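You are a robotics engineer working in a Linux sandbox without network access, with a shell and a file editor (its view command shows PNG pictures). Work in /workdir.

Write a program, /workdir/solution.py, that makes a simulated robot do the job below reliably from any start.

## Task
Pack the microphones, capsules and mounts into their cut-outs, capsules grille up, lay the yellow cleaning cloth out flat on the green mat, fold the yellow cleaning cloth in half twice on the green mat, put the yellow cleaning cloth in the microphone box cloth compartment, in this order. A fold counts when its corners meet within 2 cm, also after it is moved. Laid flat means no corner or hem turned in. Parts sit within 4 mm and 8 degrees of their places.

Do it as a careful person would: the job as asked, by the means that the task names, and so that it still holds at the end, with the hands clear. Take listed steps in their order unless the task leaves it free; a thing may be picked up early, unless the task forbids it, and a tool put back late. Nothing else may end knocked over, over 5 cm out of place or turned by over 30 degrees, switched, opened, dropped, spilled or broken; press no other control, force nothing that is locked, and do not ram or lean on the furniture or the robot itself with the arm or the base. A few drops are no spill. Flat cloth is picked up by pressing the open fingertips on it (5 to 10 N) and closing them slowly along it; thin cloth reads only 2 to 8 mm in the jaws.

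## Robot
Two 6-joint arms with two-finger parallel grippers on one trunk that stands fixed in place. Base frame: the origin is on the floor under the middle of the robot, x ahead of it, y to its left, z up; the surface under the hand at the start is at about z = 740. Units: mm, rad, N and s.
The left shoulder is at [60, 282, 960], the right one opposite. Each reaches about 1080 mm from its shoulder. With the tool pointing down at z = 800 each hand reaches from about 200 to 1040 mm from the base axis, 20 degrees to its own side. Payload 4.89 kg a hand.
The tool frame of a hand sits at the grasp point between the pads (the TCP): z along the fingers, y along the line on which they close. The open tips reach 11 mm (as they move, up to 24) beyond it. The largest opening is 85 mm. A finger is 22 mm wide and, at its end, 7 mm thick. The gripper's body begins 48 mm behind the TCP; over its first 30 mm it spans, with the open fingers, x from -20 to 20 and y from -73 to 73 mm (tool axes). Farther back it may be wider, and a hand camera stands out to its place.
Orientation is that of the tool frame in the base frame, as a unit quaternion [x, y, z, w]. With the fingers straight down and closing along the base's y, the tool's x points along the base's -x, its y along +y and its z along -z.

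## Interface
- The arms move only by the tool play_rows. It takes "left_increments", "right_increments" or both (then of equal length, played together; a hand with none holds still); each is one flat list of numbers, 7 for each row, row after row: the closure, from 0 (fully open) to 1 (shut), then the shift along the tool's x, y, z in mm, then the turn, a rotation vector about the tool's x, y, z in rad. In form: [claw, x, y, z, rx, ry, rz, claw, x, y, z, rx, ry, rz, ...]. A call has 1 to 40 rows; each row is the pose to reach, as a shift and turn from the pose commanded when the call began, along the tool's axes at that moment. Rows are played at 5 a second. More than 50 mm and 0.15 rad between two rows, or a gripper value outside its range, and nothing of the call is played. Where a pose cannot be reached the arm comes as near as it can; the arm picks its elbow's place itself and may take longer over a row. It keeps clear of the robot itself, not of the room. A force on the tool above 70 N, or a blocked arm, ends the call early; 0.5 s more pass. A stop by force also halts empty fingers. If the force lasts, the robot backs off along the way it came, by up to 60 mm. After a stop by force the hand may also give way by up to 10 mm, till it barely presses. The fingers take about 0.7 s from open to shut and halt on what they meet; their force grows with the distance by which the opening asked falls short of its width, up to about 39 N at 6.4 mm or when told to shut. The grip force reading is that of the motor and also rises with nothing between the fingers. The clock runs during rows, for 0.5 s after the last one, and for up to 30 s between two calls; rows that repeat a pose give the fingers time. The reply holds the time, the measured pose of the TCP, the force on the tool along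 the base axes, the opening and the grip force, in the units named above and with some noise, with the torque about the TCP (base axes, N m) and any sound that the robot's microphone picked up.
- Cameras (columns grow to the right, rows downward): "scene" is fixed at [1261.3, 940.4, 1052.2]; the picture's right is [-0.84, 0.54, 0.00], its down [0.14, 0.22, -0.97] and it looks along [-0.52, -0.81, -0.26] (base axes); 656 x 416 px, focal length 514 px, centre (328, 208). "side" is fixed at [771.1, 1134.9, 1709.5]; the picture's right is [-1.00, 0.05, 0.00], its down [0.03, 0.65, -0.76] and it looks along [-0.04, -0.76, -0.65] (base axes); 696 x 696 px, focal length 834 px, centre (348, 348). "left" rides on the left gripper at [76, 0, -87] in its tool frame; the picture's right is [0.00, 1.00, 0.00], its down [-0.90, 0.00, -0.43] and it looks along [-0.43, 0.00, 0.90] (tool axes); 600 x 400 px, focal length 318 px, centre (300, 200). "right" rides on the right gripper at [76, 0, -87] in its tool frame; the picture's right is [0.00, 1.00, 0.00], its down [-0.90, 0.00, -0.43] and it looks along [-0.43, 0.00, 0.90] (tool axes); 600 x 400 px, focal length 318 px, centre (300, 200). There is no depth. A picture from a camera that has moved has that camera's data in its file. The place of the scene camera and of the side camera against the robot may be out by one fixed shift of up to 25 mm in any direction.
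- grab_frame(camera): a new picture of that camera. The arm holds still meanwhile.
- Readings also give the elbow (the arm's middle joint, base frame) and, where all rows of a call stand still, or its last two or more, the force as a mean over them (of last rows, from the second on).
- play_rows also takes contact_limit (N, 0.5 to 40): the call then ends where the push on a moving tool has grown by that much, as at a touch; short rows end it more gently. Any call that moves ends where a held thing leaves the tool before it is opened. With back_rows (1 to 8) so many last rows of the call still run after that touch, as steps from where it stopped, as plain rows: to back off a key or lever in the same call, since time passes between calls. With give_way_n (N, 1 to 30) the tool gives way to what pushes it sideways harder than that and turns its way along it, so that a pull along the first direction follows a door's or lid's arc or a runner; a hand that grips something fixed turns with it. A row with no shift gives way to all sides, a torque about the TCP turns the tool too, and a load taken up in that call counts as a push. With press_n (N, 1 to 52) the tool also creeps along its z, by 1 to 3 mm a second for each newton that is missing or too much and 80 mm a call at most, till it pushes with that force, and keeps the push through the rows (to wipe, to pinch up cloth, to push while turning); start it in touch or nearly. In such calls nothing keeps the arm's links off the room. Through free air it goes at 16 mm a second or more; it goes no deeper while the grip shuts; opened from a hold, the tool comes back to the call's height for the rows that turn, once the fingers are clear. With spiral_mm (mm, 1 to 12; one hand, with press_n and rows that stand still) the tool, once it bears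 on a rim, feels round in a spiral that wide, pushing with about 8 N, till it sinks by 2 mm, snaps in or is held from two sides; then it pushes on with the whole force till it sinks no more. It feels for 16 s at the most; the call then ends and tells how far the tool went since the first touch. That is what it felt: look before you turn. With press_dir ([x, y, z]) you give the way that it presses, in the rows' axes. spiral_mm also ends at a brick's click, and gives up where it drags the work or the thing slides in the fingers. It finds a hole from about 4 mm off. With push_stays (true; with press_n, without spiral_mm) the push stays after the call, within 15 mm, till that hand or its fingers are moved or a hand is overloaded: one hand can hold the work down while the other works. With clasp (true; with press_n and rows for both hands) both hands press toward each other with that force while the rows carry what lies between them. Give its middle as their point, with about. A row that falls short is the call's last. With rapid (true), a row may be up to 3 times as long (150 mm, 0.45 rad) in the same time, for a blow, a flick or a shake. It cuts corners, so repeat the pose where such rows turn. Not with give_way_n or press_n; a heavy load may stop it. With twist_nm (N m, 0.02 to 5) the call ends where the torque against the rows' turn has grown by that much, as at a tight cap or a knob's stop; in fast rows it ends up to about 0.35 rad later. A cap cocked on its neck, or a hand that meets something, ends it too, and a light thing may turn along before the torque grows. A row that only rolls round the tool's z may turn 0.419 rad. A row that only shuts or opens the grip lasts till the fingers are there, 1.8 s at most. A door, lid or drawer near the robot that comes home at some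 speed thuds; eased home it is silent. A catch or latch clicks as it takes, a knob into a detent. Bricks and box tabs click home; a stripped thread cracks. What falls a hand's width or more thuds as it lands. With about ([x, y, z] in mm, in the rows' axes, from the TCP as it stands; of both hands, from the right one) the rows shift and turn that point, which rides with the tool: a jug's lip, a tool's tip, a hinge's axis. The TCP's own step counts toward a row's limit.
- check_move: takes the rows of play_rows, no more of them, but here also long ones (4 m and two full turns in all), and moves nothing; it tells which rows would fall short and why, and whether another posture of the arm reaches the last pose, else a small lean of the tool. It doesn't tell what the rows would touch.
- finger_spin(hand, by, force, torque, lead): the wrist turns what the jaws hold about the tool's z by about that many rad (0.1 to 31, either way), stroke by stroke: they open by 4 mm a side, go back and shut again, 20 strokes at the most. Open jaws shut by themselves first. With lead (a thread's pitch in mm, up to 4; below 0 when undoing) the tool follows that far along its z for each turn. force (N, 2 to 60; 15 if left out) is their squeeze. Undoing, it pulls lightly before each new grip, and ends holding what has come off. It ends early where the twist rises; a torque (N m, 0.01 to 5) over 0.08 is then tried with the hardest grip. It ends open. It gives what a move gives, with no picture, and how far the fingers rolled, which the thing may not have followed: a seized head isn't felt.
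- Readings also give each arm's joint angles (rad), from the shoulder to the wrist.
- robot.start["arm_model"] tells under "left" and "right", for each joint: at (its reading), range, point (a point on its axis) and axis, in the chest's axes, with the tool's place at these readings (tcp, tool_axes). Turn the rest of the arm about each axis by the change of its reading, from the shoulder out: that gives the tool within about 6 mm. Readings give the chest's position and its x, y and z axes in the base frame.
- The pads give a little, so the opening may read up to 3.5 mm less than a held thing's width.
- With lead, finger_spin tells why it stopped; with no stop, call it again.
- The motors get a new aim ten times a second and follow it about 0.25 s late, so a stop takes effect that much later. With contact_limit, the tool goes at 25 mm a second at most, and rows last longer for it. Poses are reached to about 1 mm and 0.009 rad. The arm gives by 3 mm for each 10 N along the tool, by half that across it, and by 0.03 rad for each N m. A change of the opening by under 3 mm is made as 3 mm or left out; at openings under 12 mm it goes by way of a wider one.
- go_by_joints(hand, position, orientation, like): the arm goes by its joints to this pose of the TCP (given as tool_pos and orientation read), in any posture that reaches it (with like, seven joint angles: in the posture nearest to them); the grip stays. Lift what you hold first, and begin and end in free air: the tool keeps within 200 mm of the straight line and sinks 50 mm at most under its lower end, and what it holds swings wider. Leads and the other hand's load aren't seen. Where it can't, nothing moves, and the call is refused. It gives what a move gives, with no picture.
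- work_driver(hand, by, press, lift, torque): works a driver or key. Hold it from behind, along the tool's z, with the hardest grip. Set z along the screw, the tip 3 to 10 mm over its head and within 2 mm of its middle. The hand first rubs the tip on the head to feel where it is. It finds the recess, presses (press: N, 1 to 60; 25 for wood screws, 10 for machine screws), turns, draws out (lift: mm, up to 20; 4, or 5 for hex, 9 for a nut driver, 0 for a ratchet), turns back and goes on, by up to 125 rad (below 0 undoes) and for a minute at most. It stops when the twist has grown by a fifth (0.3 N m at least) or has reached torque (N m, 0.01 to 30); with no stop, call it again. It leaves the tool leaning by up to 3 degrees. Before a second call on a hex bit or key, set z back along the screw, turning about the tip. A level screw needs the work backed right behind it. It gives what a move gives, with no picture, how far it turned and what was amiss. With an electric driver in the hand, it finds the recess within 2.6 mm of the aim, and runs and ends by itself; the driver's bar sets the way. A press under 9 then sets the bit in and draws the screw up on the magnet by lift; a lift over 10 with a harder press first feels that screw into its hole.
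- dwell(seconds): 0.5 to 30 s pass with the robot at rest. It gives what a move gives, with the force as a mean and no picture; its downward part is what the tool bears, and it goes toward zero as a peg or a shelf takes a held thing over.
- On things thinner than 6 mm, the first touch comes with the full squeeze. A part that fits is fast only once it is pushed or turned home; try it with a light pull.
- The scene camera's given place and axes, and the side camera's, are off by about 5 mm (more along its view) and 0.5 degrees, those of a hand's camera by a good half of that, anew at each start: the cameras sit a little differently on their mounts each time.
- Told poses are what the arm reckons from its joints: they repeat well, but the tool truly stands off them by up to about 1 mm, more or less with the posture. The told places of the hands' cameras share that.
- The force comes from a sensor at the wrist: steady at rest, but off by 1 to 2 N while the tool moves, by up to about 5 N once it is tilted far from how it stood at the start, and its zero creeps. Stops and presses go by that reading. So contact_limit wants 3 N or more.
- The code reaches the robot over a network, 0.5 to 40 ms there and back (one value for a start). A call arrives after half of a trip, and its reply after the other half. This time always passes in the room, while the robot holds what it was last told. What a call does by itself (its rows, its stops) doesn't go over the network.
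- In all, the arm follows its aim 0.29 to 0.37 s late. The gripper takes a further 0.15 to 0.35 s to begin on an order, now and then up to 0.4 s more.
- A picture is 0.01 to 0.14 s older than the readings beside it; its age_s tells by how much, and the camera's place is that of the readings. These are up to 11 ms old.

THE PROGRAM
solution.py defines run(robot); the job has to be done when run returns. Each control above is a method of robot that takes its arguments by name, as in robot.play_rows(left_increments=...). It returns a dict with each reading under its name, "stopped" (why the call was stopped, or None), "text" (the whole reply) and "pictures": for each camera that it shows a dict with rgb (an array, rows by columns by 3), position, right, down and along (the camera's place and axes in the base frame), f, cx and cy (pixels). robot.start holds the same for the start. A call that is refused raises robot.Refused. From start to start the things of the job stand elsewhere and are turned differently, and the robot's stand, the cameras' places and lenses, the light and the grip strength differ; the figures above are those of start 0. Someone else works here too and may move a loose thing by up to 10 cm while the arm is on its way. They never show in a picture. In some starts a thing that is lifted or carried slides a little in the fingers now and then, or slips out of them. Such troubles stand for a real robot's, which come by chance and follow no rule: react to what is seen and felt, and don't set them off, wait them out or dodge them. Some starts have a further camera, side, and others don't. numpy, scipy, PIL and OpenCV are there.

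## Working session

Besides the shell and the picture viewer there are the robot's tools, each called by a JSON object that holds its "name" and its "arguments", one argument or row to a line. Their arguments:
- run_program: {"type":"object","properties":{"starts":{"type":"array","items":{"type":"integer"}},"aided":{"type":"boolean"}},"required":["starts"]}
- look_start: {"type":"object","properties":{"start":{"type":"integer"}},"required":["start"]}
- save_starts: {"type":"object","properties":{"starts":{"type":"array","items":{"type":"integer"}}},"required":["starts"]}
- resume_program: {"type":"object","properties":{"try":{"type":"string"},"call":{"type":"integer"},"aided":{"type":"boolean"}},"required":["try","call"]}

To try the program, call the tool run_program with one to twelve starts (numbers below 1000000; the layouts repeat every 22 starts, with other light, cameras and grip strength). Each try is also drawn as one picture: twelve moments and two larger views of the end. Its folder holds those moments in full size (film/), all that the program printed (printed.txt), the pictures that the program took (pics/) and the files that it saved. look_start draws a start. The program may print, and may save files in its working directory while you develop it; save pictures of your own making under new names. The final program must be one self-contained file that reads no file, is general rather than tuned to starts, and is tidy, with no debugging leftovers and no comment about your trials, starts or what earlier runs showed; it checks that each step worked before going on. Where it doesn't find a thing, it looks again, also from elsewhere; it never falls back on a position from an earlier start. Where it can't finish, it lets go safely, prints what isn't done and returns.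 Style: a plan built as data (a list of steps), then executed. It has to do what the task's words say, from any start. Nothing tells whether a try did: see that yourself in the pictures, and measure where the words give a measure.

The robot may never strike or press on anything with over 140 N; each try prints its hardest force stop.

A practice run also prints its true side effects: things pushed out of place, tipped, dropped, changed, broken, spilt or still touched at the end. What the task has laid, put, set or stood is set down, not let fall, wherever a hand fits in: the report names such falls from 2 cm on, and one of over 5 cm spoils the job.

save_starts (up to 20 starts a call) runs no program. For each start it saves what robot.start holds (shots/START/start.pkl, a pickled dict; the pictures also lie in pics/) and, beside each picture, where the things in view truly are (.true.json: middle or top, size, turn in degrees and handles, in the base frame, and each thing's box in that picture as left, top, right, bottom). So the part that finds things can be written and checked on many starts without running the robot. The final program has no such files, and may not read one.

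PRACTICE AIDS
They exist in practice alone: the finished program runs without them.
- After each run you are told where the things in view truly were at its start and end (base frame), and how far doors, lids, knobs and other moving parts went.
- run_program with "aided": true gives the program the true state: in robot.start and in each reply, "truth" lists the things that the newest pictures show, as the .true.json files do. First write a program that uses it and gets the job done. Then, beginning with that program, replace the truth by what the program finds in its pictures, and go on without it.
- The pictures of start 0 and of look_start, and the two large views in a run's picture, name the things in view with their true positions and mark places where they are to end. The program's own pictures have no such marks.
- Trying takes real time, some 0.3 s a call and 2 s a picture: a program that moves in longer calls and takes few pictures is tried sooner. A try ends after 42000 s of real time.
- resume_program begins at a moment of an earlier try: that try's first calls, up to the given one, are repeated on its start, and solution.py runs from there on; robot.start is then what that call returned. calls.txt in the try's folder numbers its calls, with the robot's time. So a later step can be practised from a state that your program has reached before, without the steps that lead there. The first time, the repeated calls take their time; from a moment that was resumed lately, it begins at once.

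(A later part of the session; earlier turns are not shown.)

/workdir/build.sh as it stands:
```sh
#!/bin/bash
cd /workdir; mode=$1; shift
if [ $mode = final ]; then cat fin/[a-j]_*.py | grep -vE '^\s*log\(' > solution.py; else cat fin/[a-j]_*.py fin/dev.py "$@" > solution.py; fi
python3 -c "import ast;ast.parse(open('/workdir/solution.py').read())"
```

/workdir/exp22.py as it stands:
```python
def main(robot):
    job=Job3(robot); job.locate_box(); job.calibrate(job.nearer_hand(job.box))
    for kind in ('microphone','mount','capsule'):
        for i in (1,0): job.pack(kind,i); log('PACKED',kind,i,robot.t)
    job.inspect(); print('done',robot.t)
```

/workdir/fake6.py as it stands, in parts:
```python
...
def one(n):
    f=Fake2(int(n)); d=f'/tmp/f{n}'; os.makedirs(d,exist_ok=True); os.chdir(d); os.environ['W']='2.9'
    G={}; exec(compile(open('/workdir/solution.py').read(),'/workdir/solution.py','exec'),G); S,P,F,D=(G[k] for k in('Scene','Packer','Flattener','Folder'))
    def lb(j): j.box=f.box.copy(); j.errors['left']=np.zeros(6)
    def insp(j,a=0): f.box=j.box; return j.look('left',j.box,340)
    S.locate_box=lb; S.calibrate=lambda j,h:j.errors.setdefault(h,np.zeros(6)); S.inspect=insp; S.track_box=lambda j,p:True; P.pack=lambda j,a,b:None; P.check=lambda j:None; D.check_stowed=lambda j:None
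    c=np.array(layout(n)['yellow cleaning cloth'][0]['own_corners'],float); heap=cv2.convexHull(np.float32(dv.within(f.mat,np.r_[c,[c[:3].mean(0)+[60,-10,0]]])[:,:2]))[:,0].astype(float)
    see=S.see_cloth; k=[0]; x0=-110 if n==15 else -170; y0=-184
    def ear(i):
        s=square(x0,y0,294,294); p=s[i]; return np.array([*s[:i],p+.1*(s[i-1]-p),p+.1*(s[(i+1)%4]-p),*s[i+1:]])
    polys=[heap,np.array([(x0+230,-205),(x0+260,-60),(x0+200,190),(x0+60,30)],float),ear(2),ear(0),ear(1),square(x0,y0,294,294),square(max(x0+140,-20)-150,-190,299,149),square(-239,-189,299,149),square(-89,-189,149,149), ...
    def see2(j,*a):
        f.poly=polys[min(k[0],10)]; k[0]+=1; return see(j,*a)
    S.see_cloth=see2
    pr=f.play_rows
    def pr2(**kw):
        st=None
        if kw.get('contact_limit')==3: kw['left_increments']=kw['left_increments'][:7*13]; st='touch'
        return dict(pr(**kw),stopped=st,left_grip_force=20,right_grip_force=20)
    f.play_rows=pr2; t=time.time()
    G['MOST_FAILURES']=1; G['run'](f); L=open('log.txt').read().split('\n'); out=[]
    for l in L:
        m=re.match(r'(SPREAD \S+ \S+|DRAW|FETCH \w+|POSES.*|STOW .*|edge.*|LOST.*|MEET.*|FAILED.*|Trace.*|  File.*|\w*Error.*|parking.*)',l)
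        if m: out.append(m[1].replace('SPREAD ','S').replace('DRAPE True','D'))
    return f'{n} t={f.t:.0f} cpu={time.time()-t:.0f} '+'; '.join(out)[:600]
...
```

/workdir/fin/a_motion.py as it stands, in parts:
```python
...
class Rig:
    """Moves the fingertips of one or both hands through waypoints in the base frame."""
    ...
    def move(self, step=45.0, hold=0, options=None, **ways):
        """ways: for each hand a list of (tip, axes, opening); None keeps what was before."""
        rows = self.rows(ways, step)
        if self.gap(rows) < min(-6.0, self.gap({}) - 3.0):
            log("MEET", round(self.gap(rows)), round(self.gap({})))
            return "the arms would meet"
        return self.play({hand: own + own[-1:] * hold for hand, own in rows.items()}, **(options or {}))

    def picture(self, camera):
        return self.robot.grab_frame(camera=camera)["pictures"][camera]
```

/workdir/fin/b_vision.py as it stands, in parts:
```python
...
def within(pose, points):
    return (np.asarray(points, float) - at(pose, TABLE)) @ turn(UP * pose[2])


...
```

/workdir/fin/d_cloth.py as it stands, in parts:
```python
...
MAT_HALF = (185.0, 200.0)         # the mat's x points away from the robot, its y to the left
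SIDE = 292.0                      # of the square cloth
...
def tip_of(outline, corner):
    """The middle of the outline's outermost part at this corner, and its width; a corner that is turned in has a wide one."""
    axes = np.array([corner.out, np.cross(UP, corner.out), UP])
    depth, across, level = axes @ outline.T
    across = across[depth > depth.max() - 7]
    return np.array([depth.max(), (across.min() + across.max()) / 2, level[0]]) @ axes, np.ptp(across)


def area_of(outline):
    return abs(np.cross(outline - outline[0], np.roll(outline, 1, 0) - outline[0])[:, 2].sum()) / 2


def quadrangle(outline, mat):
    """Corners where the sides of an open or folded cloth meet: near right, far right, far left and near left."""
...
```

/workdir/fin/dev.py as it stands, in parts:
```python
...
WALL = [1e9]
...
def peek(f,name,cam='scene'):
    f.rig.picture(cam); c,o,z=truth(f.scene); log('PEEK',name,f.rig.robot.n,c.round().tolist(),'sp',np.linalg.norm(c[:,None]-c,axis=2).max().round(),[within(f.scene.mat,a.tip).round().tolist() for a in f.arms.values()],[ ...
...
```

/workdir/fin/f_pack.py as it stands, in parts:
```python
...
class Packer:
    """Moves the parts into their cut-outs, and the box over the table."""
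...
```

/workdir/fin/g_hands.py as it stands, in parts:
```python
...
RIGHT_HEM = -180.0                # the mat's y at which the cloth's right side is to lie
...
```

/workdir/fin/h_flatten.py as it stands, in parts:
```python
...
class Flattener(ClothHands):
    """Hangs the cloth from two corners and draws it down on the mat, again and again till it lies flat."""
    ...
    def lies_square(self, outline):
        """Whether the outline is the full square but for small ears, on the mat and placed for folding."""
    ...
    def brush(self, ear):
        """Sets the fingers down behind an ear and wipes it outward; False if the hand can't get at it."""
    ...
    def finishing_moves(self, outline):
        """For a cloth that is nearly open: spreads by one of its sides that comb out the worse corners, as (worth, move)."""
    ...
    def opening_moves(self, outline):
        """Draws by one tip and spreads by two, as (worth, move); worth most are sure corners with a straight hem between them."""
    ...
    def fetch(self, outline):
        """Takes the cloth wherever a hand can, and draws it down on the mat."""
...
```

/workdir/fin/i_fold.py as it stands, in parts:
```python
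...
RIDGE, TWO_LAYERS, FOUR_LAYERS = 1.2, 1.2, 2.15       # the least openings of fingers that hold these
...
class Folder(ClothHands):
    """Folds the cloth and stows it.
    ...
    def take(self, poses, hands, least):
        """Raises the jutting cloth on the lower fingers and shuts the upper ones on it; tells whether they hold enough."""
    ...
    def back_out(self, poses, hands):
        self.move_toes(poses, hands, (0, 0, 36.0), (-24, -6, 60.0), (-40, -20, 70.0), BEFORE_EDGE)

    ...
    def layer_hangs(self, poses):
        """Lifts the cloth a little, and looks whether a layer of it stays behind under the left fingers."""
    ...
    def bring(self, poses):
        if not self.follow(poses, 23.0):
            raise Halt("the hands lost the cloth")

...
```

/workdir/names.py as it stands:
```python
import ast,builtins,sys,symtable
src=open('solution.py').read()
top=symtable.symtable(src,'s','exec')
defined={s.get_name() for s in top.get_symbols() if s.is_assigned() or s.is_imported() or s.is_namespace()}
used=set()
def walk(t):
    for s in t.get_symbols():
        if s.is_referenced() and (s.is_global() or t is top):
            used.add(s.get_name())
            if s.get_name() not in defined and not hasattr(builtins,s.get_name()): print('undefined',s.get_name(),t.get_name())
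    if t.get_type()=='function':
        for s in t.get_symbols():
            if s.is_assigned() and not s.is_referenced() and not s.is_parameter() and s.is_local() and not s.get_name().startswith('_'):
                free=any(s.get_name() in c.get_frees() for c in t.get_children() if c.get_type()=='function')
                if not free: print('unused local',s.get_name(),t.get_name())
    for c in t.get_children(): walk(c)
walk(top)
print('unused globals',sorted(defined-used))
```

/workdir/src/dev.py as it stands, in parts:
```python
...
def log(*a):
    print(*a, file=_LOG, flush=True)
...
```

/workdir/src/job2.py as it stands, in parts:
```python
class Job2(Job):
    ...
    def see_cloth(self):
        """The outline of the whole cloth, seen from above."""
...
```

```bash
cd /workdir; ls -ld --time-style=full-iso runs/* | awk '{print $6,$7,$9}' | sed 's/\.[0-9]* / /' | awk '{split($3,a,"_"); if(a[1]!=p) print; p=a[1]}' | tail -24; ls -l --time-style=full-iso exp22.py exp21.py; d=$(ls -d runs/049*3302); ls $d; ls -l --time-style=full-iso $d/pics | awk '{print $7,$9}' | sed -n '2p;10p;40p;80p;120p'
```

```text
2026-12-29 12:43:08 runs/026_start1
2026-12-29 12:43:08 runs/027_start1
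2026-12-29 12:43:08 runs/028_start1
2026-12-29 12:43:10 runs/029_start1
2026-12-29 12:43:10 runs/030_start1
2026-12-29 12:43:12 runs/031_start1
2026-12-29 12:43:12 runs/032_start1
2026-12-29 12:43:24 runs/033_start101
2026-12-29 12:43:53 runs/034_start2002
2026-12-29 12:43:55 runs/035_start1
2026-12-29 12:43:57 runs/036_start1
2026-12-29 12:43:59 runs/037_start1
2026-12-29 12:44:01 runs/038_start1
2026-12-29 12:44:29 runs/039_start2200
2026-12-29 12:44:38 runs/040_start2201
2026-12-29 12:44:38 runs/041_start2223
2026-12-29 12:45:13 runs/042_start2245
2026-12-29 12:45:35 runs/043_start0
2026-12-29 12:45:35 runs/044_start1
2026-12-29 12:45:35 runs/045_start2267
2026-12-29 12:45:41 runs/046_start2283
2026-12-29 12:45:41 runs/047_start2283
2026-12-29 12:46:02 runs/048_start2288
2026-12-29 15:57:27 runs/049_start3302
-rw-r--r-- 1 agent agent 3225 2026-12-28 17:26:26.887107780 +0000 exp21.py
-rw-r--r-- 1 agent agent  258 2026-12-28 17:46:56.699492465 +0000 exp22.py
calls.txt
film
film.png
pics
printed.txt
solution.py
00:00:00.000000000 000_left.json
00:00:00.000000000 002_left.json
00:00:00.000000000 051_left.json
00:00:00.000000000 176_left.json
00:00:00.000000000 350_left.json
```

```bash
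cd /workdir; ./build.sh dev; python3 names.py; time OMP_NUM_THREADS=1 python3 fake6.py 0 1 10 15 20 2>&1 | cut -c1-700; grep -hE "BRUSH|HANGS|EDGE" /tmp/f0/log.txt /tmp/f1/log.txt /tmp/f10/log.txt /tmp/f20/log.txt
```

```text
unused local masks shows
unused local normal side
unused local radius rings
unused local sector rings
unused local index rings
unused local outline find_mat
unused local way yellow_area
unused local angle make_room
unused local reach free_spot
unused local x free_spot
unused local y free_spot
unused local picture check
unused local first arcs
unused local last arcs
unused local shares arcs
unused local swings plan
unused local dodges plan
unused local index genexpr
unused local out pinch
unused local swings hoist
unused local out sweep
unused local arm smooth
unused local out smooth
unused local inward set_down
unused local half holds_at
unused local slack spread
unused local y courses
unused local combing courses
unused local run_up courses
unused local end courses
unused local side poses_along
unused local spot slide
unused local axes slide
unused local opening slide
unused local count slide_to_edge
unused local scene scoop
unused local ahead move_toes
unused local toe move_toes
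unused local axes move_toes
unused local shift fold_again
unused local tilt genexpr
unused local scene flip
unused local hinge flip
unused local radius flip
unused local half into_box
unused local middle into_box
unused local let_go run
unused local failures run
unused local o peek
unused local z peek
unused globals ['time']
0 t=1795 cpu=250 parking [ -55.  -421.1] [ 75.5 -41.7 -62.9   0. ]; edge -213.0; DRAW; S-1 -36; S1 0; POSES [0.22, 0.15]; POSES [0.3, 0.5]; POSES [0.12]; POSES [0.22, 0.15]; POSES [0.22, 0.15]; POSES [0.18, 0.31]; STOW -4 180 0.5; POSES [0.18, 0.31]; STOW -4 180 0.5; POSES [0.22, 0.15]; POSES [0.22, 0.15]; POSES [0.22, 0.15]; POSES [0.22, 0.15]; POSES [0.22, 0.15]; FAILED put it in its compartment the cloth does not slide to the table's edge as it is; S1 0; S1 0; S1 0; S1 0; DRAW; S1 0; S1 0; S1 0; DRAW; S1 0; S1 0; S1 0; DRAW; S1 0; S1 0; S1 0; DRAW; S1 0; S1 0; S1 0; DRAW; S1 0; S1 0; S1 0; DRAW; S1 0; S1 0;
1 t=1836 cpu=194 parking [  61.5 -365.4] [143.4 -94.7 -10.  -10. ]; edge -213.0; DRAW; S-1 -36; S1 0; POSES [0.22, 0.15]; POSES [0.14, 0.5]; POSES [0.13]; POSES [0.19, 0.2]; POSES [0.19, 0.2]; POSES [0.2, 0.52]; STOW 91 0 0.5; POSES [0.2, 0.52]; STOW 91 0 0.5; POSES [0.19, 0.2]; POSES [0.19, 0.2]; POSES [0.19, 0.2]; POSES [0.19, 0.2]; POSES [0.19, 0.2]; FAILED put it in its compartment the cloth does not slide to the table's edge as it is; S1 0; S1 0; S1 0; S1 0; DRAW; S1 0; S1 0; S1 0; DRAW; S1 0; S1 0; S1 0; DRAW; S1 0; S1 0; S1 0; DRAW; S1 0; S1 0; S1 0; DRAW; S1 0; S1 0; S1 0; DRAW; S1 0; S1 0; S1 0; DRAW;
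10 t=1831 cpu=245 parking [ 115.8 -364.7] [288.9 -91.9 -91.9  40. ]; edge -213.0; DRAW; S-1 -36; S1 0; POSES [0.22, 0.15]; POSES [0.41, 0.6]; POSES [0.12]; POSES [0.19, 0.2]; POSES [0.22, 0.15]; POSES [0.17, 0.43]; STOW 92 180 0.5; POSES [0.17, 0.43]; STOW 92 180 0.5; POSES [0.22, 0.15]; POSES [0.22, 0.15]; POSES [0.22, 0.15]; POSES [0.22, 0.15]; POSES [0.22, 0.15]; FAILED put it in its compartment the cloth does not slide to the table's edge as it is; S1 0; S1 0; S1 0; S1 0; DRAW; S1 0; S1 0; S1 0; DRAW; S1 0; S1 0; S1 0; DRAW; S1 0; S1 0; S1 0; DRAW; S1 0; S1 0; S1 0; DRAW; S1 0; S1 0; S1 0; DRAW; S1 0; S1 0;
15 t=209 cpu=12 parking [  92.9 -368. ] [215.7   0.  -90.   30. ]; edge -213.0; S-1 0; S1 144; S1 0; FAILED fold it in half again the robot's stand leaves the hands no room at the table's edge
20 t=1784 cpu=202 parking [  87.4 -367.5] [ 92.1 -46.  -24.8  10. ]; edge -213.0; DRAW; S-1 -36; S1 0; POSES [0.22, 0.16]; POSES [0.52, 0.6]; POSES [0.12]; POSES [0.22, 0.16]; POSES [0.22, 0.15]; POSES [0.19, 0.25]; STOW 91 180 0.5; POSES [0.19, 0.25]; STOW 91 180 0.5; POSES [0.22, 0.15]; POSES [0.22, 0.15]; POSES [0.22, 0.15]; POSES [0.22, 0.15]; POSES [0.22, 0.15]; FAILED put it in its compartment the cloth does not slide to the table's edge as it is; S1 0; S1 0; S1 0; S1 0; DRAW; S1 0; S1 0; S1 0; DRAW; S1 0; S1 0; S1 0; DRAW; S1 0; S1 0; S1 0; DRAW; S1 0; S1 0; S1 0; DRAW; S1 0; S1 0; S1 0; DRAW; S1 0; S1 0
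put it in its compartment: the cloth does not slide to the table's edge as it is
lay the cloth out flat: the cloth does not come to lie flat
Not done: lay the cloth out flat; fold the cloth in half; fold it in half again; turn its corners to the front; put it in its compartment; check the packed parts again
fold it in half again: the robot's stand leaves the hands no room at the table's edge
Not done: fold it in half again; turn its corners to the front; put it in its compartment; check the packed parts again
put it in its compartment: the cloth does not slide to the table's edge as it is
lay the cloth out flat: the cloth does not come to lie flat
Not done: lay the cloth out flat; fold the cloth in half; fold it in half again; turn its corners to the front; put it in its compartment; check the packed parts again
put it in its compartment: the cloth does not slide to the table's edge as it is
lay the cloth out flat: the cloth does not come to lie flat
Not done: lay the cloth out flat; fold the cloth in half; fold it in half again; turn its corners to the front; put it in its compartment; check the packed parts again
put it in its compartment: the cloth does not slide to the table's edge as it is
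lay the cloth out flat: the cloth does not come to lie flat
Not done: lay the cloth out flat; fold the cloth in half; fold it in half again; turn its corners to the front; put it in its compartment; check the packed parts again
BRUSH [110.0, 96.0] (0.0, 0)
BRUSH [110.0, -170.0] (0.0, 0)
EDGE [('left', 2.9, 20), ('right', 2.9, 20)]
EDGE [('right', 2.9, 20)]
EDGE [('left', 2.9, 20)]
HANGS [0.25, 0.25, 0.25]
EDGE [('left', 2.9, 20)]
HANGS [0.25, 0.25, 0.25]
EDGE [('left', 2.9, 20)]
HANGS [0.25, 0.25, 0.25]
EDGE [('right', 2.9, 20)]
EDGE [('left', 2.9, 20)]
HANGS [0.25, 0.25, 0.25]
EDGE [('left', 2.9, 20)]
HANGS [0.25, 0.25, 0.25]
EDGE [('left', 2.9, 20)]
HANGS [0.25, 0.25, 0.25]
BRUSH [110.0, 96.0] (0.0, 0)
BRUSH [110.0, -170.0] (0.0, 0)
EDGE [('left', 2.9, 20), ('right', 2.9, 20)]
EDGE [('right', 2.9, 20)]
EDGE [('left', 2.9, 20)]
HANGS [0.25, 0.25, 0.25]
EDGE [('left', 2.9, 20)]
HANGS [0.25, 0.25, 0.25]
EDGE [('left', 2.9, 20)]
HANGS [0.25, 0.25, 0.25]
EDGE [('right', 2.9, 20)]
EDGE [('left', 2.9, 20)]
HANGS [0.25, 0.25, 0.25]
EDGE [('left', 2.9, 20)]
HANGS [0.25, 0.25, 0.25]
EDGE [('left', 2.9, 20)]
HANGS [0.25, 0.25, 0.25]
BRUSH [110.0, 96.0] (0.3, 14)
BRUSH [109.0, -171.0] (0.0, 0)
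EDGE [('left', 2.9, 20), ('right', 2.9, 20)]
EDGE [('right', 2.9, 20)]
EDGE [('left', 2.9, 20)]
HANGS [0.25, 0.25, 0.25]
EDGE [('left', 2.9, 20)]
HANGS [0.25, 0.25, 0.25]
EDGE [('left', 2.9, 20)]
HANGS [0.25, 0.25, 0.25]
EDGE [('right', 2.9, 20)]
EDGE [('left', 2.9, 20)]
HANGS [0.25, 0.25, 0.25]
EDGE [('left', 2.9, 20)]
HANGS [0.25, 0.25, 0.25]
EDGE [('left', 2.9, 20)]
HANGS [0.25, 0.25, 0.25]
BRUSH [110.0, 96.0] (0.0, 7)
BRUSH [109.0, -170.0] (0.0, 0)
EDGE [('left', 2.9, 20), ('right', 2.9, 20)]
EDGE [('right', 2.9, 20)]
EDGE [('left', 2.9, 20)]
HANGS [0.25, 0.25, 0.25]
EDGE [('left', 2.9, 20)]
HANGS [0.25, 0.25, 0.25]
EDGE [('left', 2.9, 20)]
HANGS [0.25, 0.25, 0.25]
EDGE [('right', 2.9, 20)]
EDGE [('left', 2.9, 20)]
HANGS [0.25, 0.25, 0.25]
EDGE [('left', 2.9, 20)]
HANGS [0.25, 0.25, 0.25]
EDGE [('left', 2.9, 20)]
HANGS [0.25, 0.25, 0.25]
real	7m45.624s
user	14m28.263s
sys	0m17.137s
```

```bash
cd /workdir; cat > z3.py <<'E'
WALL[0]=520
Packer.pack=lambda *a:None; Packer.check=lambda *a:None; Packer.return_box=lambda *a:None
def flatten(self):
    while True:
        outline=self.scene.see_cloth()
        if area_of(outline)>0.975*SIDE**2:
            for k in range(2):
                q=quadrangle(outline,self.scene.mat); log('TIPS',k,[round(tip_of(outline,c)[1]) for c in q],[round(c.gap) for c in q])
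                ears=[e for e in self.ears(outline) if e.gap<24]
                if not [e for e in ears if self.brush(e)]: break
                outline=self.scene.see_cloth()
        sq=self.lies_square(outline); log('SQUARE',sq,len(self.ears(outline)) if sq else '')
        pts=within(self.scene.mat,[c.point for c in quadrangle(outline,self.scene.mat)])[:,:2]
        late=self.rig.robot.t>400 and area_of(outline)>0.99*SIDE**2 and (abs(pts)<np.add(MAT_HALF,8)).all() and pts[:2,1].mean()<RIGHT_HEM+25
        if self.accepted!=len(self.areas) and (sq and not self.ears(outline) or late):
            self.laid,self.trail,self.accepted=[],None,len(self.areas); return
        self.areas.append(area_of(outline)/SIDE**2)
        moves=self.finishing_moves(outline)+self.opening_moves(outline)
        self.laid,self.trail=[],None
        if not any(move() for _,move in sorted(moves,key=lambda e:-e[0])[:40]): self.fetch(outline)
Flattener.flatten=flatten
_pl=Rig.play
def pl(r,rows,**o):
    if o.get('press_n')==5: r.picture('left')
    s=_pl(r,rows,**o)
    if o.get('press_n')==5: r.picture('left')
    return s
Rig.play=pl
_cf=Folder.check_fold
def cf(f,length):
    try: _cf(f,length)
    except Halt:
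        log('BADFOLD')
        if f.rig.robot.t<WALL[0]-150: raise
Folder.check_fold=cf
def tq(f,poses):
    peek(f,'before','left')
    r=f.take(poses,['right'],FOUR_LAYERS); peek(f,'right','left')
    if not r:
        f.back_out(poses,['right']); return False
    for k in range(3):
        ok=f.take(poses,['left'],FOUR_LAYERS); peek(f,'left','left')
        h=ok and f.layer_hangs(poses); log('SCOOP',k,ok,h)
        if k>=1 and ok and not h: break
        if k<2: f.back_out(poses,['left']); peek(f,'out','left')
    f.bring({hand:own[4:6] for hand,own in poses.items()}); peek(f,'high','scene')
    raise KeyboardInterrupt
Folder.take_quartered=tq
E
./build.sh dev z3.py; sed -e "s/G\['MOST_FAILURES'\]=1;//" fake6.py > /tmp/fake6b.py; cp /tmp/fake6b.py fake6b.py; time OMP_NUM_THREADS=1 timeout 200 python3 fake6b.py 0 20 2>&1 | cut -c1-500; grep -hE "BRUSH|HANGS|EDGE|TIPS|SQUARE|SCOOP|Trace|Error" /tmp/f0/log.txt
```

```text
  File "/workdir/fake6b.py", line 25
    G['run'](f); L=open('log.txt').read().split('\n'); out=[]
IndentationError: unexpected indent
BRUSH [110.0, 96.0] (0.0, 0)
BRUSH [110.0, -170.0] (0.0, 0)
EDGE [('left', 2.9, 20), ('right', 2.9, 20)]
EDGE [('right', 2.9, 20)]
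EDGE [('left', 2.9, 20)]
HANGS [0.25, 0.25, 0.25]
EDGE [('left', 2.9, 20)]
HANGS [0.25, 0.25, 0.25]
EDGE [('left', 2.9, 20)]
HANGS [0.25, 0.25, 0.25]
EDGE [('right', 2.9, 20)]
EDGE [('left', 2.9, 20)]
HANGS [0.25, 0.25, 0.25]
EDGE [('left', 2.9, 20)]
HANGS [0.25, 0.25, 0.25]
EDGE [('left', 2.9, 20)]
HANGS [0.25, 0.25, 0.25]
real	0m0.058s
user	0m0.038s
sys	0m0.016s
```

```bash
cd /workdir; rm fake6b.py; time OMP_NUM_THREADS=1 timeout 200 python3 fake6.py 0 20 2>&1 | cut -c1-500; grep -hE "BRUSH|HANGS|EDGE|TIPS|SQUARE|SCOOP|Trace|Error" /tmp/f0/log.txt
```

```text
0 t=294 cpu=43 parking [ -55.  -421.1] [ 75.5 -41.7 -62.9   0. ]; edge -213.0; DRAW; S-1 -36; S1 88; POSES [0.22, 0.15]; POSES [0.3, 0.5]; POSES [0.12]; POSES [0.22, 0.15]; POSES [0.22, 0.15]; POSES [0.18, 0.31]; STOW -4 180 0.5
20 t=292 cpu=36 parking [  87.4 -367.5] [ 92.1 -46.  -24.8  10. ]; edge -213.0; DRAW; S-1 -36; S1 88; POSES [0.22, 0.16]; POSES [0.52, 0.6]; POSES [0.12]; POSES [0.22, 0.16]; POSES [0.22, 0.15]; POSES [0.19, 0.25]; STOW 91 180 0.5
out of time
out of time
SQUARE False 
SQUARE False 
TIPS 0 [14, 17, 52, 16] [1, 2, 20, 2]
BRUSH [110.0, 96.0] (0.0, 0)
TIPS 1 [54, 15, 16, 15] [20, 2, 2, 1]
BRUSH [-156.0, -170.0] (0.0, 0)
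SQUARE True 1
TIPS 0 [15, 17, 16, 17] [1, 2, 2, 1]
SQUARE True 0
EDGE [('left', 2.9, 20), ('right', 2.9, 20)]
EDGE [('right', 2.9, 20)]
EDGE [('left', 2.9, 20)]
HANGS [0.25, 0.25, 0.25]
SCOOP 0 True True
EDGE [('left', 2.9, 20)]
HANGS [0.25, 0.25, 0.25]
SCOOP 1 True True
EDGE [('left', 2.9, 20)]
HANGS [0.25, 0.25, 0.25]
SCOOP 2 True True
real	0m44.862s
user	1m11.571s
sys	0m1.756s
```

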